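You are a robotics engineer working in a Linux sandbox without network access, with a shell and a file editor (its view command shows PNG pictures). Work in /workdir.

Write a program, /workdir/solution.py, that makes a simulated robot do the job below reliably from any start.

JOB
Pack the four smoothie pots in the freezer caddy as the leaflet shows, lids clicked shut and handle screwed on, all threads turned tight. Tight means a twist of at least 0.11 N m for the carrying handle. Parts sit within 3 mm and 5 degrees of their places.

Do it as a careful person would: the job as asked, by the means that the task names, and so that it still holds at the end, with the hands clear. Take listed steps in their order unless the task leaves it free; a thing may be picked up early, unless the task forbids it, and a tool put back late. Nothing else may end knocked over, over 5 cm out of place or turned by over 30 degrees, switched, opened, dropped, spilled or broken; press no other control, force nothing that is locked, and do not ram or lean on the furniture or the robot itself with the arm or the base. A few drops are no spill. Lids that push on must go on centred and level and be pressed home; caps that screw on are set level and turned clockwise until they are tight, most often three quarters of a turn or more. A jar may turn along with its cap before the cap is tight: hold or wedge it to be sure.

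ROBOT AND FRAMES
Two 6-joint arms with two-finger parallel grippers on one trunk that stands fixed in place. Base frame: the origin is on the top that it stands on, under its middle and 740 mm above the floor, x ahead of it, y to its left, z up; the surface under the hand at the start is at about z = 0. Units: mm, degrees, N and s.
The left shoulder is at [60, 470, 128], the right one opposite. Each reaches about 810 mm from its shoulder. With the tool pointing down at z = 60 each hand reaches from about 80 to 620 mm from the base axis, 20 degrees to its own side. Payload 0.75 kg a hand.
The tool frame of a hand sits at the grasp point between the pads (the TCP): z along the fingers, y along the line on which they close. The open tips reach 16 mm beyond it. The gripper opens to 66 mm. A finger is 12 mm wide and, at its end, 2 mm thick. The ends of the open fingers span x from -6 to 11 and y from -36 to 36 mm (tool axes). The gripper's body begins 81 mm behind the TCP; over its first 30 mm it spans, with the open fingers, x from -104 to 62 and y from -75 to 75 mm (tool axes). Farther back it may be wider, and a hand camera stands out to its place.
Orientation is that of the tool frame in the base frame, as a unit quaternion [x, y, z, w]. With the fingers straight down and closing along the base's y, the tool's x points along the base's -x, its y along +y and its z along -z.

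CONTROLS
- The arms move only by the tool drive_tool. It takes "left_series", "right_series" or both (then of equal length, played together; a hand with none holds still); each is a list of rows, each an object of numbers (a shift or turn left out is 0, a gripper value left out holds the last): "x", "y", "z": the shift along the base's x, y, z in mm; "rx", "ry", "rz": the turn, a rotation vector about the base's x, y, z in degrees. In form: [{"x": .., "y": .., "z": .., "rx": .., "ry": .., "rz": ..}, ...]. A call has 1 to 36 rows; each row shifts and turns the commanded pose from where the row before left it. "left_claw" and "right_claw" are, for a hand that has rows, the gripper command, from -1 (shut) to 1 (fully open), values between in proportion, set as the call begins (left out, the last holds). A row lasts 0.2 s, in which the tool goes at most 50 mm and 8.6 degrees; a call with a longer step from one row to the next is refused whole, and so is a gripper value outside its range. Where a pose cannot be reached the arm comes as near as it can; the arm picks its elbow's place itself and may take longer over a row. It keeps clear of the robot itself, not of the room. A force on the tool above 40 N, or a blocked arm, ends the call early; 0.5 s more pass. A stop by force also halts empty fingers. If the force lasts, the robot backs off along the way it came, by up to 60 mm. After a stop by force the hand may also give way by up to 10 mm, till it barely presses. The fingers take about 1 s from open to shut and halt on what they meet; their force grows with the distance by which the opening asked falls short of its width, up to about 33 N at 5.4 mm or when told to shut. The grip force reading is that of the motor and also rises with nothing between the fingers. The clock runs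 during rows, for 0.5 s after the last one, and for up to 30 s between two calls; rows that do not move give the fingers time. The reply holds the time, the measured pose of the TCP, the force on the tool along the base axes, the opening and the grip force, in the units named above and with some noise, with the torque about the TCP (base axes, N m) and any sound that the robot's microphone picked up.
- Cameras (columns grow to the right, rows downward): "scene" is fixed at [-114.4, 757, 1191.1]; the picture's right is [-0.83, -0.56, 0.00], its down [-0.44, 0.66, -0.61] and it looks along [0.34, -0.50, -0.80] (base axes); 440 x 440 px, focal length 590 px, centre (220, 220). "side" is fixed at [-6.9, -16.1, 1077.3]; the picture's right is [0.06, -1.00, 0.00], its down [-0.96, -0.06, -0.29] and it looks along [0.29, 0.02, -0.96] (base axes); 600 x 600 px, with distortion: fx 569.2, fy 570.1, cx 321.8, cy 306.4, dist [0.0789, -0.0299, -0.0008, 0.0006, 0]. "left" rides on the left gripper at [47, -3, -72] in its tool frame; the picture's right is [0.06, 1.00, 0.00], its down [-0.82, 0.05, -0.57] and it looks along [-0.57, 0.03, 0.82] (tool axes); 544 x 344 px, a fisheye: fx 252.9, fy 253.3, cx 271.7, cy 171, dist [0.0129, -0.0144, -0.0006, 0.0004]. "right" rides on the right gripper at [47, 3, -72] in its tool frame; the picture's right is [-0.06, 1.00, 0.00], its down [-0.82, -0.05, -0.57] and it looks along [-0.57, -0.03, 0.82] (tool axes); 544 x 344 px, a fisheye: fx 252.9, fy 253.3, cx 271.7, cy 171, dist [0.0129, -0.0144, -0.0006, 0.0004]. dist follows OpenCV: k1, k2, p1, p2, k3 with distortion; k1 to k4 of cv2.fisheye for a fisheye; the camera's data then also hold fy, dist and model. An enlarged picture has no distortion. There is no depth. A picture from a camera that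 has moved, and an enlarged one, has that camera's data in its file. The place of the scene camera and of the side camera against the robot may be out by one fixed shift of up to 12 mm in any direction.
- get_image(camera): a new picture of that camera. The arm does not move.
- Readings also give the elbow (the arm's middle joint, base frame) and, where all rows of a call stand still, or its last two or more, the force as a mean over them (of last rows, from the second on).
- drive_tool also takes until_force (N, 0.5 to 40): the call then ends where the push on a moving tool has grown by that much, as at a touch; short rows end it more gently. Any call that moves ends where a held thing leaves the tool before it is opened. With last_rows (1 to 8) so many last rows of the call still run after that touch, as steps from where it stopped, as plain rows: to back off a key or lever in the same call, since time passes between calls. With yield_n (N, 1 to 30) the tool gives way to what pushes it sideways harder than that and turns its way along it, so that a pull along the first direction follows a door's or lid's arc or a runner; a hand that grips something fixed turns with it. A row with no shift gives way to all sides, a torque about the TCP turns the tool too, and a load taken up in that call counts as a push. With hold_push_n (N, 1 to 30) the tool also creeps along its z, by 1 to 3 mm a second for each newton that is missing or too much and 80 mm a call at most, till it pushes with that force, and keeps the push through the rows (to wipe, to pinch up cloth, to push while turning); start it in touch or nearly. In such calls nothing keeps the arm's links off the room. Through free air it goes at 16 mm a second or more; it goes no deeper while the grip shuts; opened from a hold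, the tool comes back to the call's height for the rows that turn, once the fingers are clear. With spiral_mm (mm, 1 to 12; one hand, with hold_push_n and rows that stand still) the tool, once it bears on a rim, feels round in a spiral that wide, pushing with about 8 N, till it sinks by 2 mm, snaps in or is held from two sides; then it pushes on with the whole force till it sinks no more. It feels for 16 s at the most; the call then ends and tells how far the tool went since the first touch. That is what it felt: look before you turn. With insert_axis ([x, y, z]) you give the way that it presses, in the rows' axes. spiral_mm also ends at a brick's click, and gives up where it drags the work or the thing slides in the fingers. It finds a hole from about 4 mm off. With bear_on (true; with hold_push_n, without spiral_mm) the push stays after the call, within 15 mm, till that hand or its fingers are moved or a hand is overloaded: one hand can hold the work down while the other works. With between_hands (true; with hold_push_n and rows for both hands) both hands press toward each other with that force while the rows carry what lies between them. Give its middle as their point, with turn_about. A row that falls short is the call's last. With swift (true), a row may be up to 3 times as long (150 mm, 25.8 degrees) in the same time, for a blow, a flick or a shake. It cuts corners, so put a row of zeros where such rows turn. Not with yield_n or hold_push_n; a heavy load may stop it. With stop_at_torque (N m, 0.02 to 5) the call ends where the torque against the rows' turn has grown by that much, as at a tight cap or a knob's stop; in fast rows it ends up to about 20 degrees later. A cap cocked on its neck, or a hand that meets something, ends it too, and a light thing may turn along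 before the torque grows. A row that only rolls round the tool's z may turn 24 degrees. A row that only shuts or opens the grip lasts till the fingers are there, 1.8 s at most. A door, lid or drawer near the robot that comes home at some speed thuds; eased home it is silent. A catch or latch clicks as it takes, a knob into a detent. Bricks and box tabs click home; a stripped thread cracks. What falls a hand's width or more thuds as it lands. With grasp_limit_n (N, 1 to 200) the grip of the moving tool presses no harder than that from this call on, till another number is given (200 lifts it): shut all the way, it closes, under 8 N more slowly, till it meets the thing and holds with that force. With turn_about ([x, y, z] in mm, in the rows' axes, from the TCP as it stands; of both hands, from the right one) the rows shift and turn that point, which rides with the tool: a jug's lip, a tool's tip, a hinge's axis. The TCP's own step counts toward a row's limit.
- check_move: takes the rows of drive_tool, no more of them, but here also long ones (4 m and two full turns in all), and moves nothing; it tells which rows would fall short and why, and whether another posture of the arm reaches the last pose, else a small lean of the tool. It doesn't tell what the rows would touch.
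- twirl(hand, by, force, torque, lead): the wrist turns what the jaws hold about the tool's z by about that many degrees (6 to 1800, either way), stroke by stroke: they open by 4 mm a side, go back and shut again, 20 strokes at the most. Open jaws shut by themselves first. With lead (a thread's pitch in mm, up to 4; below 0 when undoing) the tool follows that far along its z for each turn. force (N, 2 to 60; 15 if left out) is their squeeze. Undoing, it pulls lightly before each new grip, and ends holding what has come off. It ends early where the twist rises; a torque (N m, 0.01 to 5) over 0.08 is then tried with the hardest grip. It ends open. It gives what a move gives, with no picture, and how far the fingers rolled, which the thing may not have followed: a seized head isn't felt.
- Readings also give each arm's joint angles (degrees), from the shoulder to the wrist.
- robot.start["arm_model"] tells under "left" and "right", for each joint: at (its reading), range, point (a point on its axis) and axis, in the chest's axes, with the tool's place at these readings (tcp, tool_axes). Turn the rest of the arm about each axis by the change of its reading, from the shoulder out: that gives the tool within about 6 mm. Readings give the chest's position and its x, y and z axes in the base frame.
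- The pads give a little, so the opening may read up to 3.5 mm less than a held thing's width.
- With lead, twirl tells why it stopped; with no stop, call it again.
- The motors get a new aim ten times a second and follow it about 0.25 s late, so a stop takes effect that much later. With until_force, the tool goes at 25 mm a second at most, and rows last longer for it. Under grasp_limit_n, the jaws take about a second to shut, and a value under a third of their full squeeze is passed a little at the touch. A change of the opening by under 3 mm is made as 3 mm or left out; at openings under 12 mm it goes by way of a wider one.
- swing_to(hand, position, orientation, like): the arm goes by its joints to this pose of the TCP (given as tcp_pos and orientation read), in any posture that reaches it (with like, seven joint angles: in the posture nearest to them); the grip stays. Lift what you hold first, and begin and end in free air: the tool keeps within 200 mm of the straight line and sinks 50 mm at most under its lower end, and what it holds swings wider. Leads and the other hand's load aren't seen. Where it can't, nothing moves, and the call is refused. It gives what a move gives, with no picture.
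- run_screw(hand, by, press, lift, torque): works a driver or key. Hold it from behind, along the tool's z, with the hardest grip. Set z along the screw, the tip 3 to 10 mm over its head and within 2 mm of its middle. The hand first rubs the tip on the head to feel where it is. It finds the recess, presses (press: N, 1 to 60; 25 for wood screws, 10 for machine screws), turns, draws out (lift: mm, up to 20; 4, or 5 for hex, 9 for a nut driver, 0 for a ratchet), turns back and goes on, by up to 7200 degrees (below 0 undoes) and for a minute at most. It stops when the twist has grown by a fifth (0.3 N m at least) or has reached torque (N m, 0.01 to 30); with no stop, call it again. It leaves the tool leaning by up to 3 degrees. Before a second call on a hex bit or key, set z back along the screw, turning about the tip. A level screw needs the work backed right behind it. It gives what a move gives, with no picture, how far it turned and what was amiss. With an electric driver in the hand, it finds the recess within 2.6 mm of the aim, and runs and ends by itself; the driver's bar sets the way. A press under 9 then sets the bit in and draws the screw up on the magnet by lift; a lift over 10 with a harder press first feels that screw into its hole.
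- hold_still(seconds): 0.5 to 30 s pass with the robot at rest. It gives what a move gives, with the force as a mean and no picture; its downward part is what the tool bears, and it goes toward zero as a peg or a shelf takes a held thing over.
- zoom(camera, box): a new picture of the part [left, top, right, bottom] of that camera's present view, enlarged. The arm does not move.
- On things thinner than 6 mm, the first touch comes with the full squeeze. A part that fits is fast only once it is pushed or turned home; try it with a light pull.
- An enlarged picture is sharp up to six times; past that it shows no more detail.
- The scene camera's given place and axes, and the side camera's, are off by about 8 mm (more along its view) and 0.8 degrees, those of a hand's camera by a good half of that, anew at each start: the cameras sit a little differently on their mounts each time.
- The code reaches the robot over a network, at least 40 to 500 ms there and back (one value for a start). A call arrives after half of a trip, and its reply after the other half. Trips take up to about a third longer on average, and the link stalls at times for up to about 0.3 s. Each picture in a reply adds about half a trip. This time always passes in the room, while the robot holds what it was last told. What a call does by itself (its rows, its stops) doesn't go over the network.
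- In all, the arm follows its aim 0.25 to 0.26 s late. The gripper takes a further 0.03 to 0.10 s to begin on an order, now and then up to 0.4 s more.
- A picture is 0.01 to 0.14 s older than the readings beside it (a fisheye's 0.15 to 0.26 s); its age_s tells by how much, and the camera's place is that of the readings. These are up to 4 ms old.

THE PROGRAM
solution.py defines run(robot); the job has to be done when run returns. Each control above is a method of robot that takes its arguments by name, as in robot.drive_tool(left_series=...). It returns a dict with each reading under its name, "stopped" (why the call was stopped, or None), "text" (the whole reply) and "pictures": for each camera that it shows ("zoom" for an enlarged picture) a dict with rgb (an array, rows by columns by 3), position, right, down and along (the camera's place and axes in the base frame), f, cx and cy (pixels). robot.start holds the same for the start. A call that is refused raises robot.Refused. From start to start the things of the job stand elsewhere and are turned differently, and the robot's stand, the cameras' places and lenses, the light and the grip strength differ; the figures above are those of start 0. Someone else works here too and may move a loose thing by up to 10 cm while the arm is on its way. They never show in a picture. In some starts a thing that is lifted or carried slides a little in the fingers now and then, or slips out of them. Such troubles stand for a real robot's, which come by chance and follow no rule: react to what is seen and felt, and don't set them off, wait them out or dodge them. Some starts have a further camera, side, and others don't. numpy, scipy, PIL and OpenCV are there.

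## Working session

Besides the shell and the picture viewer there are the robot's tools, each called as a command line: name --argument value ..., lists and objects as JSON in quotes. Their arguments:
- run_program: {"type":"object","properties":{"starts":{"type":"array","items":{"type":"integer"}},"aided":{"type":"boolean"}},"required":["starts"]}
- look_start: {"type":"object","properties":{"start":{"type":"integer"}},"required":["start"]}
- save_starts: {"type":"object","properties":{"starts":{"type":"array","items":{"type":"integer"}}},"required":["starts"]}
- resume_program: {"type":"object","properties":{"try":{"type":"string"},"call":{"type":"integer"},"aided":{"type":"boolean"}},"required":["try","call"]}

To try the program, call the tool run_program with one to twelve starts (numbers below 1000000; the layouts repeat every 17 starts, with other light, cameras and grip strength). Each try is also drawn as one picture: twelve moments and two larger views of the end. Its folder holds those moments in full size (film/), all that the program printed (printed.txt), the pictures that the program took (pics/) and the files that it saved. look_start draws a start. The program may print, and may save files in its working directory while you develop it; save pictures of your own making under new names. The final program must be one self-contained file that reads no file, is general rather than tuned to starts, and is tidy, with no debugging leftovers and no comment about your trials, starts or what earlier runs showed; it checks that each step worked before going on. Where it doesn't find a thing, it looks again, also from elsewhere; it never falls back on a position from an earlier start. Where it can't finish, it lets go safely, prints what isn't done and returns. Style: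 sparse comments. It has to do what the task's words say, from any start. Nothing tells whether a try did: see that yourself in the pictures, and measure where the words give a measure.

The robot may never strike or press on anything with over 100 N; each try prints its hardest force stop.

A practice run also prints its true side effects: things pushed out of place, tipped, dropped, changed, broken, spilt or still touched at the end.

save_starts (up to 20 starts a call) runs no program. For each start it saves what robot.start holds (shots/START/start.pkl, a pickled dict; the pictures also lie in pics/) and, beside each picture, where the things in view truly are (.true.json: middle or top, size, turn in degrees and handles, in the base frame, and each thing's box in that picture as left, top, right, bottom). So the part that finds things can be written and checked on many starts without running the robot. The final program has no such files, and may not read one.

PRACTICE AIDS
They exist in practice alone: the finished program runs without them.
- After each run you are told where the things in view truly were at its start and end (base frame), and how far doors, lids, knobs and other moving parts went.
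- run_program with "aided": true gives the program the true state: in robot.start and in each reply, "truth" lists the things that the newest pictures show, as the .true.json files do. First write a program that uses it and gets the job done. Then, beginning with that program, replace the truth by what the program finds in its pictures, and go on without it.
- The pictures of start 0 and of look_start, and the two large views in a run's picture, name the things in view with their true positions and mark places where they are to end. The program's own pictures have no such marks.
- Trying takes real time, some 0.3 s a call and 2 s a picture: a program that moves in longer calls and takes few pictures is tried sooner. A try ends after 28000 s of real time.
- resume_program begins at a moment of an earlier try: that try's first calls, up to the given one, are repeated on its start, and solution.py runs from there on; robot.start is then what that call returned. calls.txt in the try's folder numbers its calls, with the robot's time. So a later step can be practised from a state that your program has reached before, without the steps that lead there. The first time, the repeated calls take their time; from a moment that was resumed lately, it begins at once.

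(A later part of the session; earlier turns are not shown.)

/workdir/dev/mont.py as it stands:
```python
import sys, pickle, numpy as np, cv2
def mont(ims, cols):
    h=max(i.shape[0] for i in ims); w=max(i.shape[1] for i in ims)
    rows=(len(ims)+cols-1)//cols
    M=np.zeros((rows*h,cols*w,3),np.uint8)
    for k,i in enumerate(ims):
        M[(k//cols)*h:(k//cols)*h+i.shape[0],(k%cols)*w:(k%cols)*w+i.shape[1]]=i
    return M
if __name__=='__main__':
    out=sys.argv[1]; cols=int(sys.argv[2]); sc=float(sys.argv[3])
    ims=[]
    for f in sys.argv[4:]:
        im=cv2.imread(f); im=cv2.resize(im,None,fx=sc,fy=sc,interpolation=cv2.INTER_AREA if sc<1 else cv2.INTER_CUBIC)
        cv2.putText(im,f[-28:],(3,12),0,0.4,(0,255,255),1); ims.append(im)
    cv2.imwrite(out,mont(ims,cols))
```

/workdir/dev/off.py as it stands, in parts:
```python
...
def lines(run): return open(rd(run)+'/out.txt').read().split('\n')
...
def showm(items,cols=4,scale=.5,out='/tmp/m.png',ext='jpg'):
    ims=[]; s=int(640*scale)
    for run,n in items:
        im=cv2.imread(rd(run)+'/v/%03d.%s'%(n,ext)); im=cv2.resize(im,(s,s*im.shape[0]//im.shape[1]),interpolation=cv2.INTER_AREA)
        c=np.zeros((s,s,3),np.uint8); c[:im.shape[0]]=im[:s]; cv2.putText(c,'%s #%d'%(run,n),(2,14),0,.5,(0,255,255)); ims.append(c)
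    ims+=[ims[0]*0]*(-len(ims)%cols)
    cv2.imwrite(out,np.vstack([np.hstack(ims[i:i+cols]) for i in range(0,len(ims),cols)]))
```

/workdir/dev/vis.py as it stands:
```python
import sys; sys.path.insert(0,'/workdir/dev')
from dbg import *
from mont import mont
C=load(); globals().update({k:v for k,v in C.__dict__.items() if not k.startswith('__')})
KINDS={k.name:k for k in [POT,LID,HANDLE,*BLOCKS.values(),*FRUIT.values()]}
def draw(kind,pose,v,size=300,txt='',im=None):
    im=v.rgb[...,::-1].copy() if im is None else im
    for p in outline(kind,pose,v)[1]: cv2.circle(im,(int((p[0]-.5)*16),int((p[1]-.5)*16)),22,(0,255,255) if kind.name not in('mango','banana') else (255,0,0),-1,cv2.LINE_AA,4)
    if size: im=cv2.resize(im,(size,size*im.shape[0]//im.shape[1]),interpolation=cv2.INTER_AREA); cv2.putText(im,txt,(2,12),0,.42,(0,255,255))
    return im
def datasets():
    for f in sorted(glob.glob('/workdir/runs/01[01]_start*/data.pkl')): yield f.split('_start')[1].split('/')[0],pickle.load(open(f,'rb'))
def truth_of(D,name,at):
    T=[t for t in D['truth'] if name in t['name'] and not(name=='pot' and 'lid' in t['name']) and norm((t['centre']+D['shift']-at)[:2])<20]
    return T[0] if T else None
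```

```bash
cd /workdir && cat src/j_job.py; cat dev/exp.py dev/dbg.py dev/off.py
```

```text
# ---------------------------------------------------------------- the job

LID_SHUT = 75.0
HANDLE_SEATED = 85.4
TIGHT = 0.26  # N m as read, which includes about 0.06 of the wrist's friction
STROKE_END = 150.0
TRIES = 6


class Job(Hands):
    """The leaflet's steps, each with its check."""

    def __init__(self, robot):
        super().__init__(robot)
        self.centres = {well: np.array(at, float) for well, at in [*WELLS.items(), ("stud", (0, 0))]}
        self.doubts = []

    def seat(self, well, height):
        """A place in the caddy's frame."""
        return frame(pos=(*self.centres[well], height))

    def sight(self, arm, target):
        """One look at the load and the caddy; gives the tool pose that puts the load at the target."""
        view = arm.look(box=[112, 0, 432, 320])
        self.in_hand(arm, view)
        caddy = self.see_caddy(view)
        if caddy is None:
            raise Trouble("the caddy is not where it was")
        log("  load at", (inverse(caddy) @ arm.load.pose)[:3, 3] - target[:3, 3], truth=(arm.load, target))  #dev
        return caddy @ target @ inverse(arm.load.held)

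    def line_up(self, arm, target, above, across, along):
        """Moves and looks in turn till the load is seen this far above its target; gives the tool pose at the target."""
        for slack in (1, 1, 1, 1, 1.3, 1.6, 2, 2, 2):
            goal = self.sight(arm, target)
            pose = self.raised(arm, goal, goal[2, 3] + above)
            miss = difference(pose, arm.pose)
            if max(norm(miss[:2]) / across, abs(miss[2]) / along, norm(miss[3:]) / 2) < slack:
                log("  lined up", miss, arm.q)  #dev
                return goal
            arm.settle(pose, 0.75 * across, 0.75 * along, 8)
        raise Trouble("the %s can't be lined up with its place" % arm.load.kind.name)

    def hover(self, arm, target, over, across=0.8):
        """Brings the load over its target, with its foot at the height over; gives the tool pose at the target."""
        foot = target[2, 3] - arm.load.kind.half
        goal = self.room.caddy @ target @ inverse(arm.load.held)
        self.travel(arm, self.raised(arm, goal, goal[2, 3] + RIM + 20 - foot))
        goal = self.sight(arm, target)
        arm.go(self.raised(arm, goal, goal[2, 3] + over + 2 - foot), 10)
        arm.settle(self.raised(arm, goal, goal[2, 3] + over - foot), across, 1.2, 4)
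        return self.line_up(arm, target, over - foot, across, 1.5)

    def seated(self, thing, well, height, spread):
        """Looks whether a part is at its place; gives how far it is off, as a pose in the place's frame, or None."""
        kind, seat = thing.kind, self.seat(well, height)
        arm = self.active or self.nearest(self.room.caddy[:3, 3])
        self.face(arm, carry(self.room.caddy, seat[:3, 3]) + UP * 20, 220 if kind is HANDLE else 160, 32 if kind is HANDLE else 20)
        view = arm.look(box=[150, 0, 394, 244])
        caddy = self.see_caddy(view)
        if caddy is None:
            raise Trouble("the caddy is not where it was")
        first = caddy @ seat
        pose = fit(kind, [view], slide(kind, view, first, 2 if kind is POT else 8)[0], spread, first=first)[0]
        share, off = agreement(kind, [view], pose), inverse(first) @ pose
        log("  seated", kind.name, round(share, 2), off[:3, 3], "tilt", round(tilt_of(off), 1), "arm frame", ((pose - first)[:3, 3] @ yawed(arm.azimuth(first[:3, 3])))[:2], arm.side, thing.grip and thing.grip.lean, view=(kind, pose, view), truth=(thing, seat))  #dev
        if share < 0.3:
            return None
        thing.pose, thing.measured = self.room.caddy @ seat @ off, True
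        return off

    def put_pot(self, pot, well):
        arm, target = self.fetch(pot, self.seat(well, WELL_FLOOR + POT.half), well)
        goal = self.hover(arm, target, DECK + 3.5)
        depth = DECK - WELL_FLOOR
        for height in (depth - 1, depth - 6):
            arm.settle(moved(goal, UP * height), 0.8, 2, 4)
        goal = self.sight(arm, target)
        if (arm.pose - goal)[2, 3] > depth - 2.5:
            raise Trouble("the pot does not enter its well")
        arm.go(goal, 6)
        self.let_go(arm, 2 * POT.radius + 10)

    def pot_is_in(self, pot, well):
        off = self.seated(pot, well, WELL_FLOOR + POT.half, (1, 1, 1, 1, 1, 1))
        if off is None or norm(off[:3, 3]) > 3 or tilt_of(off) > 3:
            return False
        self.centres[well] += np.clip(0.75 * off[:2, 3], -1, 1)
        return True

    def put_filling(self, thing, well):
        """The fingers don't fit into the pot: they lower the part as far as they can and let it go there."""
        arm, target = self.fetch(thing, self.seat(well, RIM + 3), well)
        goal = self.hover(arm, target, RIM + 4, 1.2)
        width = 2 * thing.kind.radius + 2.5
        corners = np.array([finger_points(width, side)[:8].reshape(2, 4, 3) for side in (-1, 1)])
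        fingers = carry(inverse(thing.held), np.linspace(corners[:, 0], corners[:, 1], 43).reshape(-1, 3))
        lower = target[2, 3] - RIM - 2.5 + fingers[norm(fingers[:, :2]) > POT_INSIDE - 2, 2].min()
        target[2, 3] -= lower
        arm.go(moved(goal, UP * (2.5 - lower)), 5)
        arm.settle(moved(goal, -UP * lower), 0.5, 0.9, 4)
        self.line_up(arm, target, 0, 0.6, 1.1)
        arm.load, thing.pose, thing.held = None, arm.pose @ thing.held, None
        before = arm.pose  #dev
        arm.jaws(width)
        log("  opened", arm.width, width, difference(arm.pose, before))  #dev
        arm.jaws(arm.width - 6)
        self.rise(arm, 25, 8)

    def filling_is_in(self, thing, well):
        kind = thing.kind
        height = POT_BED + kind.half + (0 if kind is BLOCKS[well] else 2 * BLOCKS[well].half)
        off = self.seated(thing, well, height, (5, 5, 0.3, 2, 2, 10))
        if off is not None and (norm(off[:2, 3]) > 3 or tilt_of(off) > 5):
            self.doubts.append("the %s is not within 3 mm and 5 degrees of its place" % kind.name)
        return off is not None

    def put_lid(self, lid, well):
        arm, target = self.fetch(lid, self.seat(well, LID_SHUT + 2.5), well)
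        for each in self.arms:
            each.sounds.clear()
        goal = self.hover(arm, target, RIM + 3)
        arm.go(goal, 4)
        self.let_go(arm, OPEN)

    def lid_is_on(self, lid, well):
        off = self.seated(lid, well, LID_SHUT + 1, (3, 3, 2, 5, 5, 1))
        return off is not None and norm(off[:2, 3]) < 2.5 and off[2, 3] < 3 and tilt_of(off) < 3.5

    def clicked(self):
        return any(re.search("snap|click", sound) for arm in self.arms for sound in arm.sounds)

    def press_lid(self, well):
        """Presses a lid home with the fingertips, harder and harder till it clicks."""
        lid = next(thing for thing in self.room.in_well(well) if thing.kind is LID)

        def poses():
            for arm, lean, yaw in product(self.arms, range(0, 41, 8), (0, -45, 45)):
                tool = arm.posed(carry(lid.pose, [0, 0, LID.half]), yaw, lean)
                tool[:3, 3] -= tool[:3, :3] @ [6.0 * (lean > 0), 0, TIP]
                q = arm.solve(moved(tool, UP * 12))
                if q is not None and self.room.gap(carry(tool, hand_points(20)), self.room.in_well(well)) > 4:
                    yield lean / 10 + abs(yaw) / 90 + max(65 - q[2], 0) ** 2 / 300 + 2 * (arm is not self.active), arm, tool

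        strain, *choice = least(poses())
        if strain == np.inf:
            raise Trouble("no hand can reach the lid")
        arm, tool = choice
        self.travel(arm, self.raised(arm, tool, tool[2, 3] + 25), 20)
        arm.settle(moved(tool, UP * 6), 1.2, 2, 6)
        arm.go(tool, 3)
        q = arm.solve(tool)
        for force in (8, 13, 18, 23, 28, 33):
            arm.bear_down(q, force)
            log("  press", force, difference(arm.pose, tool)[:3], arm.force, arm.sounds)  #dev
            if self.clicked() or arm.force[2] > 35:
                break
        arm.go(moved(tool, UP * 15), 6)
        if not self.clicked():
            raise Trouble("the lid does not click shut")

    def put_handle(self, handle, well):
        arm, target = self.fetch(handle, self.seat(well, HANDLE_SEATED))
        goal = self.hover(arm, target, STUD + 3.5)
        for height in (11, 7, 4, 2):
            miss = arm.settle(self.raised(arm, goal, goal[2, 3] + height), 0.8, 2, 2)
            log("  handle down", height, miss, arm.force)  #dev
        goal = self.sight(arm, target)
        if (arm.pose - goal)[2, 3] > 7:
            raise Trouble("the handle does not go onto the stud")
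        self.stroke(arm)
        self.let_go(arm, 54)

    def handle_is_on(self, handle, well):
        off = self.seated(handle, well, HANDLE_SEATED, (0.5, 0.5, 3, 1, 1, 1))
        return off is not None and norm(off[:2, 3]) < 2.5 and off[2, 3] < 6 and tilt_of(off) < 4

    def stroke(self, arm):
        """One clockwise stroke with a light push; tells whether the twist rose."""
        arm.bear_down(arm.q, 2)
        free = arm.roll(arm.q[5] + STROKE_END, 4, stop_at_torque=0.1)
        log("  stroke", free, arm.q, arm.twist, arm.force, arm.pose[2, 3])  #dev
        return not free

    def tighten(self, arm):
        """Creeps on till the twist has read tight twice; tells whether it did."""
        firm = 0
        for _ in range(14):
            arm.roll(2, 1, rest=3)
            log("  tighten", arm.q[5], arm.twist, arm.width)  #dev
            firm += arm.twist > TIGHT
            if firm == 2 or arm.twist > 1.4 * TIGHT:
                return True
        return False

    def screw_handle(self):
        handle = self.room.in_well("stud")[0]
        arm, held = handle.grip.arm, handle.grip.held

        def tool(spin):
            pose = arm.posed(self.room.caddy[:3, 3] + UP * handle.at[2], spin)
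            return self.leaned(arm, frame(pose[:3, :3], pose[:3, 3] - pose[:3, :3] @ held[:3, 3]), handle.at + UP * 35, 4)

        self.travel(arm, self.raised(arm, tool(0), tool(0)[2, 3] + 45), 54)
        arm.go(moved(tool(0), UP * 3), 8)
        for _ in range(10):
            arm.go_joints(np.r_[arm.q[:5], STROKE_END], 30)
            view = arm.look(box=[112, 0, 432, 320])
            caddy = self.see_caddy(view)
            if caddy is None:
                raise Trouble("the caddy is not where it was")
            pose, share = fit(HANDLE, [view], caddy @ self.seat("stud", handle.at[2]), (0.3, 0.3, 2, 0.3, 0.3, 1))
            handle.pose = self.room.caddy @ inverse(caddy) @ pose
            log("  handle", round(share, 2), (inverse(caddy) @ pose)[:3, 3], view=(HANDLE, pose, view))  #dev
            arm.settle(tool(STROKE_END), 0.8, 2, 6)
            arm.jaws(0, grasp_limit_n=HANDLE.force)
            if abs(arm.width + 1 - 2 * HANDLE.radius) > 4:
                raise Trouble("the handle is not between the fingers")
            tight = self.stroke(arm) and self.tighten(arm)
            arm.jaws(54)
            if tight:
                break
        self.rise(arm, 45, 8)
        if not tight or not self.handle_is_on(handle, "stud") or handle.at[2] > HANDLE_SEATED + 1.8:
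            raise Trouble("the handle is not screwed down tight")

    def place(self, kind, well, put, check):
        """Brings a part of this kind to its place, unless a mishap has already left it there."""
        place = carry(self.room.caddy, self.seat(well, 0)[:3, 3])
        thing = min((thing for thing in self.room.things if thing.kind is kind and not thing.well),
                    key=lambda thing: norm((thing.at - place)[:2]))
        if not (norm((thing.at - place)[:2]) < 50 and check(thing, well)):
            put(thing, well)
            if not check(thing, well):
                raise Trouble("the %s is not in its place" % kind.name)
        thing.well = well

    def steps(self):
        yield "calibrating the arms", self.calibrate
        yield "finding the parts", self.take_stock
        for well in WELLS:
            yield "pot in the %s well" % well, partial(self.place, POT, well, self.put_pot, self.pot_is_in)
        for well, kind in [*BLOCKS.items(), *FRUIT.items()]:
            yield "%s in its pot" % kind.name, partial(self.place, kind, well, self.put_filling, self.filling_is_in)
        for well in WELLS:
            yield "lid on the %s pot" % well, partial(self.place, LID, well, self.put_lid, self.lid_is_on)
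            yield "that lid clicked shut", partial(self.press_lid, well)
        yield "handle on the stud", partial(self.place, HANDLE, "stud", self.put_handle, self.handle_is_on)
        yield "handle turned tight", self.screw_handle

    def recover(self):
        """Puts back what a hand still holds, and gets the hand clear."""
        arm = self.active
        if arm is None:
            return
        thing = arm.load
        arm.drive([STILL])
        if thing is not None:
            if abs(arm.width + 2 - thing.grip.width) < 6:
                self.rise(arm, 30, 8)
                self.set_down(arm, thing.origin)
                return
            thing.assume(carry(arm.pose, thing.held[:3, 3]))
            arm.load, thing.held = None, None
        elif arm.width > 8:
            arm.jaws(min(OPEN, arm.width + (12 if carry(arm.pose, PINCH)[2] < 60 or arm.pose[2, 3] > 110 else 0)))
        self.rise(arm, 40, 10)

    def persist(self, step):
        """Does a step, trying again after a mishap."""
        for attempt in range(TRIES):
            try:
                if attempt:
                    self.recover()
                    if self.room.bare is not None:
                        self.check_caddy(self.active or self.arms[0])
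                return step()
            except Trouble as trouble:
                log("TROUBLE", trouble)  #dev
                last = trouble
        raise last

    def stand_clear(self):
        for _ in range(3):
            try:
                if self.active is not None:
                    self.recover()
                    self.park(self.active)
                return
            except Trouble as trouble:
                print("While clearing the hands:", trouble)


def run(robot):
    job = Job(robot)
    steps = list(job.steps())
    try:
        while steps:
            job.persist(steps[0][1])
            steps.pop(0)
    except Trouble as trouble:
        print("Stopped because %s. Not done: %s." % (trouble, "; ".join(name for name, _ in steps)))
    job.stand_clear()
    for doubt in job.doubts:
        print("Not right:", doubt)
    if not steps and not job.doubts:
        print("The caddy is packed.")
import sys
sys.path.insert(0,'/workdir/dev')
from vis import *
out=open('out.txt','w'); os.makedirs('v',exist_ok=True); N=[0]; TR=[]; CALLS=[0]; T0=time.time()
TRUTH=[None]
def truth_rel(thing,seat):
    T=TRUTH[0]
    if not T: return ()
    cad=[t for t in T if 'caddy' in t['name']]
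    if not cad: return ()
    c=frame(yawed(cad[0]['yaw']),[*cad[0]['centre'][:2],0]); n=thing.kind.name
    K=[carry(inverse(c),t['centre'])-seat[:3,3] for t in T if (t['name']=='freezer pot' if n=='pot' else n in t['name'])]
    K=[k for k in K if norm(k[:2])<30]
    return ('TRUE',K[0]) if K else ()
def P(*a,view=None,truth=None):
    if truth: a=a+truth_rel(*truth)
    if view is not None:
        N[0]+=1; a=a+('#%d'%N[0],); k,p,v=view
        cv2.imwrite('v/%03d.jpg'%N[0],draw(k,p,v,None) if k is not None else v.rgb[...,::-1])
        cv2.imwrite('v/%03d.png'%N[0],v.rgb[...,::-1])
        d=vd(v); d['data']={a:b for a,b in d['data'].items() if a!='rgb'}; pickle.dump((k and k.name,p,d),open('v/%03d.pkl'%N[0],'wb'))
    print('%4d'%CALLS[0],*a,file=out,flush=True)
C.log=P
tf=open('trace.txt','w')
def tr(a,begin,goal,aim,heading): print(a.side[0],*np.r_[begin,goal,aim,a.q,heading,a.reply[a.side+'_contact_force']].round(3),file=tf,flush=True)
C.trace=tr
class Counted:
    def __init__(s,r,base=0): s.r=r; s.start=r.start; s.Refused=r.Refused; CALLS[0]=base
    def __getattr__(s,n):
        f=getattr(s.r,n)
        def g(**k):
            CALLS[0]+=1; r=f(**k)
            if n in('zoom','get_image'): TRUTH[0]=r.get('truth')
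            ex=[l for l in r['text'].split('\n') if l.strip() and not any(w in l for w in('clock','left_','right_','chest','joints allow','icture','truth'))]
            if ex and n not in('zoom','get_image'): P('   text',n,ex)
            return r
        return g
import io,traceback
class Pk(pickle.Pickler):
    def persistent_id(s,o): return o.name if isinstance(o,Kind) else 'ROBOT' if isinstance(o,Counted) else None
def save(J,fn,i=0):
    for a in J.arms: a.reply={k:v for k,v in a.reply.items() if k!='pictures'}
    with open(fn,'wb') as f: Pk(f).dump((J.__dict__,CALLS[0],i))
def restore(robot,fn):
    R=Counted(robot)
    class U(pickle.Unpickler):
        def persistent_load(s,n): return R if n=='ROBOT' else KINDS[n]
    J=Job.__new__(Job); d,CALLS[0],i=U(open(fn,'rb')).load(); J.__dict__.update(d); return J,i
def play(robot,fn=None,stop=99):
    J,i0=restore(robot,fn) if fn else (Job(Counted(robot)),0)
    try:
        for i,(name,f) in enumerate(J.steps()):
            if i<i0: continue
            if i>=stop: break
            P('=== STEP',i,name,'t=%.0f'%max(a.reply.get('clock',0) for a in J.arms),'real %.0f'%(time.time()-T0)); save(J,'s%02d.pkl'%i,i); J.persist(f)
        if stop==99: J.stand_clear()
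    except SystemExit: pass
    except Exception as e: P('FAILED',traceback.format_exc())
    save(J,'end.pkl',i); P('end',J.doubts); return J
import sys, pickle, glob, os, time, numpy as np, cv2
np.set_printoptions(suppress=True, linewidth=200, precision=2)
def load(name='core'):
    import types
    m=types.ModuleType(name); sys.modules[name]=m
    src=''.join(open(f).read() for f in sorted(glob.glob('/workdir/src/*.py')))
    open('/tmp/core_%d.py'%os.getpid(),'w').write(src)
    m.log=m.trace=lambda *a,**k:None
    exec(compile(src,'/tmp/core_%d.py'%os.getpid(),'exec'),m.__dict__); return m
def vd(v): return dict(data=v.data,pose=v.pose,tool=v.tool,width=v.width,q=getattr(v,'q',None),cast=getattr(v,'cast',None))
def dv(C,d):
    v=C.View(d['data'],d['pose'],d['tool'],d['width']); v.q=d['q']; v.cast=d.get('cast'); return v
import sys,os
sys.path.insert(0,'/workdir/dev'); os.makedirs('/tmp/off',exist_ok=True); os.chdir('/tmp/off')
from exp import *
class Fake:
    start=None; Refused=Exception
def st(run,name='end'):
    d=rd(run)
    return restore(Fake(),d+'/'+name+'.pkl')[0]
C.log=lambda *a,view=None,truth=None:print(*a)
def getv(run,n):
    d=rd(run)
    k,p,v=pickle.load(open(d+'/v/%03d.pkl'%n,'rb')); v['data']['rgb']=cv2.imread(d+'/v/%03d.png'%n)[...,::-1].copy()
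    return k and KINDS[k],p,dv(C,v)
def lines(run): return open(rd(run)+'/out.txt').read().split('\n')
def show(run,ns,cols=4,scale=.5,out='/tmp/m.png'):
    d=rd(run)
    ims=[]
    for n in ns:
        im=cv2.imread(d+'/v/%03d.jpg'%n); s=int(640*scale); im=cv2.resize(im,(s,s*im.shape[0]//im.shape[1]),interpolation=cv2.INTER_AREA)
        c=np.zeros((s,s,3),np.uint8); c[:im.shape[0]]=im[:s]; cv2.putText(c,str(n),(2,14),0,.5,(0,255,255)); ims.append(c)
    ims+=[ims[0]*0]*(-len(ims)%cols)
    cv2.imwrite(out,np.vstack([np.hstack(ims[i:i+cols]) for i in range(0,len(ims),cols)]))
def rd(run):
    if isinstance(run,tuple): return '/workdir/runs/%03d_start%d'%run
    return glob.glob('/workdir/runs/%03d_*'%run)[0]
def showm(items,cols=4,scale=.5,out='/tmp/m.png',ext='jpg'):
    ims=[]; s=int(640*scale)
    for run,n in items:
        im=cv2.imread(rd(run)+'/v/%03d.%s'%(n,ext)); im=cv2.resize(im,(s,s*im.shape[0]//im.shape[1]),interpolation=cv2.INTER_AREA)
        c=np.zeros((s,s,3),np.uint8); c[:im.shape[0]]=im[:s]; cv2.putText(c,'%s #%d'%(run,n),(2,14),0,.5,(0,255,255)); ims.append(c)
    ims+=[ims[0]*0]*(-len(ims)%cols)
    cv2.imwrite(out,np.vstack([np.hstack(ims[i:i+cols]) for i in range(0,len(ims),cols)]))
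```

```bash
cd /workdir && ls runs | tail -20 && ls runs/024_start2 | head -50 && cat dev/vis.py dev/dropx.py && grep -n "seated\|STEP\|TROUBLE\|FAILED" runs/024_start1/out.txt | head -80
```

```text
013_start1
014_start1
015_start1
016_start1
017_start1
018_start0
019_start0
020_start0
021_start0
022_start0
023_start0
024_start1
024_start2
024_start3
025_start2
026_start2
027_start0
028_start0
029_start0
029_start17
calls.txt
end.pkl
film
film.png
out.txt
pics
printed.txt
s00.pkl
s01.pkl
s02.pkl
s03.pkl
s04.pkl
s05.pkl
s06.pkl
s07.pkl
s08.pkl
s09.pkl
s10.pkl
s11.pkl
s12.pkl
s13.pkl
s14.pkl
s15.pkl
s16.pkl
s17.pkl
s18.pkl
solution.py
trace.txt
v
import sys; sys.path.insert(0,'/workdir/dev')
from dbg import *
from mont import mont
C=load(); globals().update({k:v for k,v in C.__dict__.items() if not k.startswith('__')})
KINDS={k.name:k for k in [POT,LID,HANDLE,*BLOCKS.values(),*FRUIT.values()]}
def draw(kind,pose,v,size=300,txt='',im=None):
    im=v.rgb[...,::-1].copy() if im is None else im
    for p in outline(kind,pose,v)[1]: cv2.circle(im,(int((p[0]-.5)*16),int((p[1]-.5)*16)),22,(0,255,255) if kind.name not in('mango','banana') else (255,0,0),-1,cv2.LINE_AA,4)
    if size: im=cv2.resize(im,(size,size*im.shape[0]//im.shape[1]),interpolation=cv2.INTER_AREA); cv2.putText(im,txt,(2,12),0,.42,(0,255,255))
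    return im
def datasets():
    for f in sorted(glob.glob('/workdir/runs/01[01]_start*/data.pkl')): yield f.split('_start')[1].split('/')[0],pickle.load(open(f,'rb'))
def truth_of(D,name,at):
    T=[t for t in D['truth'] if name in t['name'] and not(name=='pot' and 'lid' in t['name']) and norm((t['centre']+D['shift']-at)[:2])<20]
    return T[0] if T else None
import sys; sys.path.insert(0,'/workdir/dev')
from exp import *
def release(arm,kind,var):
    w=2*kind.radius+2.5
    if var=='plain': arm.jaws(w)
    elif var=='ease': arm.drive([STILL]*3,0,grasp_limit_n=1); arm.jaws(w)
    elif var=='wide': arm.jaws(min(w+20,66))
    elif var=='hard': arm.drive([STILL]*3,0,grasp_limit_n=kind.force*2); arm.jaws(w)
    elif var=='narrow': arm.jaws(w-1.5)
def trial(J,thing,under,lean,h,var,tilt):
    kind=thing.kind; arm=J.nearest(under.at); grip=Grip(arm,kind,lean)
    _,pose=J.pick_strain(grip,thing,thing.pose); z0=under.at[2]+under.kind.half+kind.half
    J.pick(grip,thing,pose); w0=arm.width
    R0=pose[:3,:3]; y=(pose@inverse(grip.held))[:3,1]
    tool=frame(turn(y*tilt)@R0,(*under.at[:2],z0+h))@inverse(grip.held)
    if norm((tool-arm.pose)[:2,3])>10: J.travel(arm,moved(tool,UP*8))
    else: arm.go(moved(tool,UP*8),10)
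    arm.go(tool,5); arm.settle(tool,.8,1.5,2)
    v=arm.look(box=[112,0,432,320]); J.in_hand(arm,v); a=thing.pose; t0=arm.pose; held=thing.held
    arm.load=thing.held=None
    release(arm,kind,var); creep=difference(arm.pose,t0)[:3]
    v=arm.look(box=[112,0,432,320]); first=frame(a[:3,:3],(*a[:2,3],z0)); first=frame(swing(first[:3,2],UP)@first[:3,:3],first[:3,3])
    b,share=fit(kind,[v],slide(kind,v,first,8)[0],(8,8,.05,.05,.05,10),first=first)
    y=unit(t0[:3,1]*[1,1,0]); R=np.c_[np.cross(UP,y),y]
    P('DROP',kind.name.split()[0],var,lean,h,tilt,'move',(b-a)[:3,3]@R,'off',(a[:3,3]-under.at)@R,'share %.2f'%share,'held',held[:3,3],view=(kind,b,v))
    thing.pose=b
    if share<.35: J.rise(arm,30); raise Trouble('lost')
def probe(J):
    pot=min((t for t in J.room.things if t.kind is POT and tilt_of(t.pose)<2),key=lambda t:abs(norm(t.at[:2]-J.arms[0].shoulder[:2])-380))
    J.inspect(pot); arm=J.arms[0]; rim=pot.at[2]+31
    for w in (0,14,24,31,35,39):
        at=lambda d: arm.posed([*pot.at[:2],rim+TIP-d])
        J.travel(arm,at(-15),w); arm.jaws(w); arm.settle(at(-2),.6,1,5); res=[]
        d0=max(0,int((38-w)*.6)-2)
        for d in range(d0,d0+22,2):
            arm.go(at(d),3); got=rim+TIP-arm.pose[2,3]; res.append((d,round(got,1)))
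            if d-got>4.5: break
        P('PROBE',w,arm.width,res,arm.force); J.rise(arm,40,8)
        J.inspect(pot)
def play2(robot,plan,fn=None,pr=False):
    J=play(robot,fn,2)
    if pr:
        try: probe(J)
        except Exception: P('FAILED',traceback.format_exc())
    for name,base,n,cases in plan:
        thing=next(t for t in J.room.things if t.kind.name.startswith(name))
        under=next(t for t in J.room.things if t.kind.name.startswith(base))
        try:
            J.inspect(under); J.inspect(thing); home=thing.pose.copy()
            for i in range(n):
                for case in cases: trial(J,thing,under,*case)
        except Exception: 
            P('FAILED',traceback.format_exc())
            try: J.recover()
            except Exception: pass
1:   0 === STEP 0 calibrating the arms t=0 real 0
4:  31 === STEP 1 finding the parts t=67 real 62
11:  88 === STEP 2 pot in the green well t=179 real 184
28: 118   seated pot 0.61 [-0.19  0.2  -0.19] tilt 0.1 arm frame [-0.04  0.27] left 8 TRUE [-0.47  0.58  0.  ] #12
29: 118 === STEP 3 pot in the orange well t=228 real 242
46: 153   seated pot 0.56 [-0.82 -0.15  0.24] tilt 0.2 arm frame [-0.78  0.28] left 24 TRUE [-0.42  0.51  0.  ] #19
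47: 153 === STEP 4 pot in the pink well t=286 real 306
64: 189   seated pot 0.7 [-0.52 -0.6  -0.3 ] tilt 0.1 arm frame [-0.73 -0.32] left 0 TRUE [-1.58 -0.44  0.  ] #26
65: 189 === STEP 5 pot in the purple well t=349 real 373
88: 229   seated pot 0.6 [-0.23 -0.41  0.08] tilt 0.1 arm frame [-0.37 -0.29] left 16 TRUE [-0.49  0.46  0.  ] #35
89: 229 === STEP 6 spinach block in its pot t=414 real 452
108: 259   seated spinach block 0.21 [ 0.14 -0.09 -0.03] tilt 0.2 arm frame [-0.17 -0.02] right 16 TRUE [-0.33  0.43 -0.05] #42
109: 259 TROUBLE the spinach block is not in its place
112: 267   seated spinach block 0.13 [ 0.15 -0.08 -0.02] tilt 0.5 arm frame [-0.17 -0.03] right 16 TRUE [-0.33  0.43 -0.05] #43
123: 340 TROUBLE the spinach block was not found
126: 348   seated spinach block 0.63 [ 0.28  0.   -0.03] tilt 0.4 arm frame [ 0.23 -0.15] left 16 TRUE [-0.33  0.43 -0.05] #52
127: 348 === STEP 7 carrot block in its pot t=634 real 674
146: 383   seated carrot block 0.73 [-0.21  0.2  -0.02] tilt 0.2 arm frame [ 0.29 -0.01] right 0 TRUE [-0.81  0.65 -0.05] #59
147: 383 === STEP 8 raspberry block in its pot t=691 real 736
169: 415   seated raspberry block 0.59 [ 1.42  0.   -0.03] tilt 0.6 arm frame [-1.24 -0.69] right 0 TRUE [ 0.84  0.95 -0.05] #67
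170: 415 === STEP 9 blueberry block in its pot t=746 real 798
175: 421 TROUBLE the blueberry block is no longer where it was
203: 473   seated blueberry block 0.61 [ 0.36 -0.39 -0.08] tilt 0.4 arm frame [-0.52  0.12] right 0 TRUE [-0.36 -0.24 -0.05] #80
204: 473 === STEP 10 banana in its pot t=842 real 904
226: 501   seated banana 0.79 [1.18 2.46 0.1 ] tilt 1.0 arm frame [ 0.52 -2.68] right 16 TRUE [ 0.77  3.39 -0.15] #88
227: 501 === STEP 11 mango in its pot t=890 real 956
265: 550   seated mango 0.64 [1.18 0.84 0.  ] tilt 0.8 arm frame [-0.31 -1.41] right 0 TRUE [1.23 1.58 0.1 ] #101
266: 550 === STEP 12 strawberry in its pot t=967 real 1040
295: 619   seated strawberry 0.27 [ 5.54 -1.97 -0.01] tilt 0.4 arm frame [-5.8  -0.96] right 0 TRUE [ 5.84  0.77 -2.6 ] #113
296: 619 TROUBLE the strawberry is not in its place
299: 627   seated strawberry 0.39 [ 5.28 -3.07 -0.04] tilt 0.3 arm frame [-6.11  0.12] right 0 TRUE [ 5.84  0.77 -2.6 ] #114
300: 627 === STEP 13 kiwi in its pot t=1108 real 1168
323: 659   seated kiwi 0.83 [ 1.49  1.13 -0.08] tilt 1.6 arm frame [-0.6  -1.78] right 0 TRUE [ 0.71  1.73 -0.3 ] #122
324: 659 === STEP 14 lid on the green pot t=1162 real 1218
338: 685   seated lid 0.75 [-0.24 -0.24  0.79] tilt 0.4 arm frame [-0.33 -0.06] left 8 #128
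339: 685 === STEP 15 that lid clicked shut t=1208 real 1264
343: 692 === STEP 16 lid on the orange pot t=1222 real 1279
360: 727   seated lid 0.83 [ 0.24 -0.13  0.88] tilt 0.3 arm frame [-0.26 -0.07] right 24 TRUE [-0.81  0.65  0.  ] #135
361: 727 === STEP 17 that lid clicked shut t=1283 real 1346
364: 732 === STEP 18 lid on the pink pot t=1294 real 1355
378: 759   seated lid 0.9 [0.32 0.19 0.59] tilt 0.6 arm frame [0.37 0.04] left 0 TRUE [-0.16  0.98  0.  ] #141
379: 759 === STEP 19 that lid clicked shut t=1340 real 1408
383: 765 === STEP 20 lid on the purple pot t=1353 real 1423
397: 795   seated lid 0.83 [ 0.38 -0.61  0.81] tilt 0.5 arm frame [ 0.13 -0.71] left -16 TRUE [ 0.64 -0.27  0.  ] #147
398: 795 === STEP 21 that lid clicked shut t=1412 real 1490
402: 803 === STEP 22 handle on the stud t=1431 real 1510
419: 897 TROUBLE the handle was not found
451: 954   seated handle 0.47 [-0.02  0.08  3.38] tilt 0.5 arm frame [ 0.06 -0.05] right 0 #168
452: 954 === STEP 23 handle turned tight t=1726 real 1826
481:1006 TROUBLE the handle is not between the fingers
482:1009 TROUBLE a pose is out of the right arm's reach
483:1012 TROUBLE a pose is out of the right arm's reach
484:1015 TROUBLE a pose is out of the right arm's reach
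485:1018 TROUBLE a pose is out of the right arm's reach
486:1021 TROUBLE a pose is out of the right arm's reach
487:1021 FAILED Traceback (most recent call last):
489:    P('=== STEP',i,name,'t=%.0f'%max(a.reply.get('clock',0) for a in J.arms),'real %.0f'%(time.time()-T0)); save(J,'s%02d.pkl'%i,i); J.persist(f)
```

View /workdir/start0/pics/000_side.png

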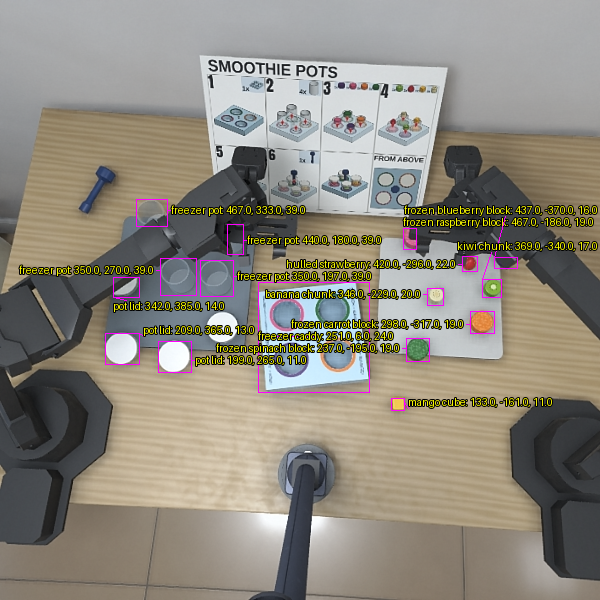

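```bash
cd /workdir && cp -r src src_bak1 && grep -h "text" runs/024_start*/out.txt | sed 's/^ *[0-9]* *//' | sed 's/[0-9.]\+/N/g' | sort | uniq -c | sort -rn | head -20; sed -n 425,490p runs/024_start1/out.txt
```

```text
     20 text drive_tool ['right hand out of reach, approached as far as the arm can: row N (row N: joint N at its end (N is at the shoulder); short by N mm and N degrees)']
      6 text drive_tool ['heard: snap']
      2 text drive_tool ["left hand out of reach, approached as far as the arm can: row N (row N: the arm would meet the robot's body; short by N mm and N degrees)"]
 922   gripped [-0.59 -0.55  0.27  0.45  0.51 -0.25] w 34.2 [ 85.29  40.82  52.81  -1.5   85.2  -16.1 ]
 926   in hand 0.58 [-0.96  0.35 -0.19 -0.67 -0.39 -0.04] #162
 926   caddy 130 136 [ 0.41  0.23  0.02  0.09 -0.06  0.04]
 926   load at [ 1.67 -2.03 61.3 ]
 932   in hand 0.55 [-0.89  0.29 -0.22 -0.66 -0.08 -0.01] #163
 932   caddy 117 124 [ 0.08 -0.1   0.17  0.22 -0.19 -0.06]
 932   load at [-0.72  1.   17.28]
 934   in hand 0.55 [-0.78  0.32 -0.25 -0.66 -0.33 -0.02] #164
 934   caddy 120 122 [ 0.05 -0.1  -0.03  0.23 -0.19  0.02]
 934   load at [ 0.73  0.03 16.24]
 936   in hand 0.54 [-0.83  0.28 -0.19 -0.66 -0.25 -0.01] #165
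 936   caddy 119 122 [-0.08  0.   -0.03  0.21 -0.19 -0.01]
 936   load at [ 0.65 -0.1  16.38]
 938   in hand 0.6 [-0.87  0.32 -0.21 -0.64 -0.28 -0.03] #166
 938   caddy 120 122 [ 0.15 -0.01 -0.15  0.22 -0.22 -0.  ]
 938   load at [ 0.16  0.25 15.02]
 938   lined up [-0.07  0.4   1.1  -0.23  0.13  0.21] [56.86 36.02 51.68 -1.66 90.58  4.22]
 939   handle down 11 [ 0.36  0.51 -0.85  0.14 -0.06  0.14] [4.1 8.2 2.4]
 940   handle down 7 [-0.36 -0.06 -1.7   0.17 -0.06  0.16] [4.3 7.2 2.3]
 942   handle down 4 [-0.1  -0.09 -1.01 -0.01  0.04  0.11] [11.8 16.5  7.6]
 944   handle down 2 [ 0.74  0.99 -2.99  0.38 -0.21  0.11] [ 1.2 -0.2 -0.3]
 945   in hand 0.53 [-1.23  0.26 -0.21 -0.46 -1.16 -0.09] #167
 945   caddy 114 120 [-0.19 -0.16 -0.17  0.27 -0.22 -0.06]
 945   load at [ 1.26 -0.57  5.  ]
 948   stroke True [ 56.9   35.93  54.01  -1.8   88.09 158.1 ] 0.1 [ 1.6  0.  -1.4] 137.3926545049681
 954   caddy 204 247 [-0.58 -3.77 -0.54 -0.02 -0.09 -1.08]
 954   seated handle 0.47 [-0.02  0.08  3.38] tilt 0.5 arm frame [ 0.06 -0.05] right 0 #168
 954 === STEP 23 handle turned tight t=1726 real 1826
 959   caddy 125 130 [ 0.71  0.65 -0.06  0.08 -0.1   0.01]
 959   handle 0.44 [ 0.06 -0.2  88.27] #169
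 961    text drive_tool ['right hand out of reach, approached as far as the arm can: row 8 (row 8: joint 6 at its end (1 is at the shoulder); short by 1.0 mm and 5.0 degrees)']
 962    text drive_tool ['right hand out of reach, approached as far as the arm can: row 1 (row 1: joint 6 at its end (1 is at the shoulder); short by 3.0 mm and 7.0 degrees)']
 963    text drive_tool ['right hand out of reach, approached as far as the arm can: row 1 (row 1: joint 6 at its end (1 is at the shoulder); short by 3.0 mm and 7.0 degrees)']
 964    text drive_tool ['right hand out of reach, approached as far as the arm can: row 1 (row 1: joint 6 at its end (1 is at the shoulder); short by 3.0 mm and 7.0 degrees)']
 965    text drive_tool ['right hand out of reach, approached as far as the arm can: row 1 (row 1: joint 6 at its end (1 is at the shoulder); short by 3.0 mm and 7.0 degrees)']
 966    text drive_tool ['right hand out of reach, approached as far as the arm can: row 1 (row 1: joint 6 at its end (1 is at the shoulder); short by 3.0 mm and 7.0 degrees)']
 969    text drive_tool ['right hand out of reach, approached as far as the arm can: row 1 (row 1: joint 6 at its end (1 is at the shoulder); short by 2.0 mm and 7.0 degrees)']
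 970    text drive_tool ['right hand out of reach, approached as far as the arm can: row 1 (row 1: joint 6 at its end (1 is at the shoulder); short by 1.0 mm and 4.0 degrees)']
 970   stroke True [  56.39   35.21   55.01   -0.8    87.81 -173.8 ] -0.25 [13.  13.9  1.2] 138.67967535140542
 973    text drive_tool ['right hand out of reach, approached as far as the arm can: row 1 (row 1: joint 6 at its end (1 is at the shoulder); short by 4.0 mm and 6.0 degrees)']
 975   caddy 116 126 [-0.35 -0.81 -0.33 -0.   -0.07 -0.02]
 975   handle 0.48 [ 0.32  0.17 89.13] #170
 990    text drive_tool ['right hand out of reach, approached as far as the arm can: row 5 (row 5: joint 6 at its end (1 is at the shoulder); short by 1.0 mm and 4.0 degrees)']
 991    text drive_tool ['right hand out of reach, approached as far as the arm can: row 1 (row 1: joint 6 at its end (1 is at the shoulder); short by 1.0 mm and 4.0 degrees)']
 992    text drive_tool ['right hand out of reach, approached as far as the arm can: row 1 (row 1: joint 6 at its end (1 is at the shoulder); short by 1.0 mm and 4.0 degrees)']
 992   stroke True [ 55.37  35.51  54.79   1.59  87.89 175.1 ] -0.01 [-3.3 -0.6  4.7] 137.2329111957867
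 995    text drive_tool ['right hand out of reach, approached as far as the arm can: row 1 (row 1: joint 6 at its end (1 is at the shoulder); short by 2.0 mm and 8.0 degrees)']
 996   caddy 122 125 [ 0.85  0.18 -0.04 -0.03 -0.3  -0.02]
 996   handle 0.42 [-0.02  0.04 88.29] #171
 997    text drive_tool ['right hand out of reach, approached as far as the arm can: row 1 (row 1: joint 6 at its end (1 is at the shoulder); short by 1.0 mm and 6.0 degrees)']
 999    text drive_tool ['right hand out of reach, approached as far as the arm can: row 33 (row 33: joint 6 at its end (1 is at the shoulder); short by 1.0 mm and 6.0 degrees)']
1000    text drive_tool ['right hand out of reach, approached as far as the arm can: row 1 (row 1: joint 6 at its end (1 is at the shoulder); short by 2.0 mm and 6.0 degrees)']
1001    text drive_tool ['right hand out of reach, approached as far as the arm can: row 1 (row 1: joint 6 at its end (1 is at the shoulder); short by 3.0 mm and 7.0 degrees)']
1002    text drive_tool ['right hand out of reach, approached as far as the arm can: row 1 (row 1: joint 6 at its end (1 is at the shoulder); short by 3.0 mm and 7.0 degrees)']
1003    text drive_tool ['right hand out of reach, approached as far as the arm can: row 1 (row 1: joint 6 at its end (1 is at the shoulder); short by 3.0 mm and 7.0 degrees)']
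1004    text drive_tool ['right hand out of reach, approached as far as the arm can: row 1 (row 1: joint 6 at its end (1 is at the shoulder); short by 3.0 mm and 7.0 degrees)']
1006 TROUBLE the handle is not between the fingers
1009 TROUBLE a pose is out of the right arm's reach
1012 TROUBLE a pose is out of the right arm's reach
1015 TROUBLE a pose is out of the right arm's reach
1018 TROUBLE a pose is out of the right arm's reach
1021 TROUBLE a pose is out of the right arm's reach
1021 FAILED Traceback (most recent call last):
  File "/workdir/dev/exp.py", line 55, in play
    P('=== STEP',i,name,'t=%.0f'%max(a.reply.get('clock',0) for a in J.arms),'real %.0f'%(time.time()-T0)); save(J,'s%02d.pkl'%i,i); J.persist(f)
                                                                                                                                     ~~~~~~~~~^^^
```

```bash
cd /workdir && cat > /tmp/a.py <<'E'
import sys; sys.path.insert(0,'/workdir/dev')
from off import *
showm([((24,1),n) for n in (102,103,104,105,106,107,108,109)]+[((29,17),9),((24,1),42),((24,1),52),((24,1),113)],4,.5,ext='png')
print('\n'.join(lines((24,1))[265:299]))
E
python3 /tmp/a.py
```

```text
 550 === STEP 12 strawberry in its pot t=967 real 1040
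 552   inspect strawberry 0.82 [ 344.52 -362.77   19.54] tilt 8.5 #102
 554   inspect strawberry 0.71 [ 346.58 -363.96   14.35] tilt 136.0 #103
 554 plan strawberry direct inf False relay 15.207239186775055 ('right', 88, array([ 385.  , -455.  ,   16.57]), np.float64(28.00000000021554))
 556   above 0.67 [ 0.34  0.21 -0.03  0.01  0.01 -0.19] #104
 561   gripped [ 0.2   0.38 -0.29 -0.11  0.08 -0.12] w 26.6 [  1.32  27.99 105.31  27.71  86.32  31.1 ]
 566   in hand 0.38 [-0.42 -0.11 -0.25 -0.02 -0.    0.04] #105
 572   set down [-0.27  0.72 -1.11  0.12  0.58  0.21] [  -9.01   44.59   81.9    17.99  109.21 -160.2 ]
 579   inspect strawberry 0.78 [ 391.7  -458.08   19.18] tilt 6.2 #106
 581   inspect strawberry 0.73 [ 392.27 -457.95   16.61] tilt 14.5 #107
 581 plan strawberry direct 0.5667597110249991 ('right', 0) relay inf False
 583   above 0.71 [-0.46 -0.35  0.31 -0.   -0.01 -0.  ] #108
 588   gripped [ 0.45 -0.21  0.09  0.16 -0.39  0.41] w 26.2 [ 11.31   8.83 122.69 -20.2   48.88   1.4 ]
 592   in hand 0.43 [-0.48  0.01 -0.26  0.02 -0.01 -0.02] #109
 592   caddy 154 165 [ 0.27 -0.03  0.14 -0.05  0.07 -0.03]
 592   load at [-1.18 -2.47 31.82] TRUE [-2.12  2.05 25.  ]
 597   in hand 0.54 [-0.48  0.13 -0.24 -0.   -0.01  0.  ] #110
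 597   caddy 139 150 [ 0.   -0.13 -0.02 -0.03  0.08 -0.03]
 597   load at [ 0.61 -0.84 15.18] TRUE [-0.09  2.98  9.  ]
 597   lined up [ 0.74  0.56 -0.69  0.58 -0.41 -0.04] [63.11 41.84 50.29 -0.81 87.2   3.76]
 603   in hand 0.62 [-0.43  0.27 -0.2  -0.03 -0.01  0.03] #111
 603   caddy 107 114 [ 0.11 -0.04 -0.36 -0.11  0.06  0.01]
 603   load at [-0.45 -0.79 -1.53] TRUE [-1.05  4.01 -7.91]
 612   in hand 0.6 [-0.39  0.24 -0.18 -0.03 -0.01  0.03] #112
 612   caddy 112 120 [-0.19  0.25 -0.04 -0.08  0.08 -0.02]
 612   load at [0.01 0.02 0.88] TRUE [-1.05  4.01 -5.91]
 612   lined up [-0.01  0.06 -0.88 -0.38 -0.03  1.11] [63.06 41.38 53.47 -0.77 83.49  4.86]
 614   opened 31.2 30.9 [ 0.34  0.49 -0.13  0.09 -0.09  0.07]
 619   caddy 241 247 [-0.11 -0.16 -0.18 -0.09 -0.03  0.05]
 619   seated strawberry 0.27 [ 5.54 -1.97 -0.01] tilt 0.4 arm frame [-5.8  -0.96] right 0 TRUE [ 5.84  0.77 -2.6 ] #113
 619 TROUBLE the strawberry is not in its place
 625   caddy 374 382 [-0.28  0.52  0.19 -0.02  0.07  0.01]
 627   caddy 238 244 [ 0.38 -0.6  -0.05 -0.07  0.   -0.01]
 627   seated strawberry 0.39 [ 5.28 -3.07 -0.04] tilt 0.3 arm frame [-6.11  0.12] right 0 TRUE [ 5.84  0.77 -2.6 ] #114
```

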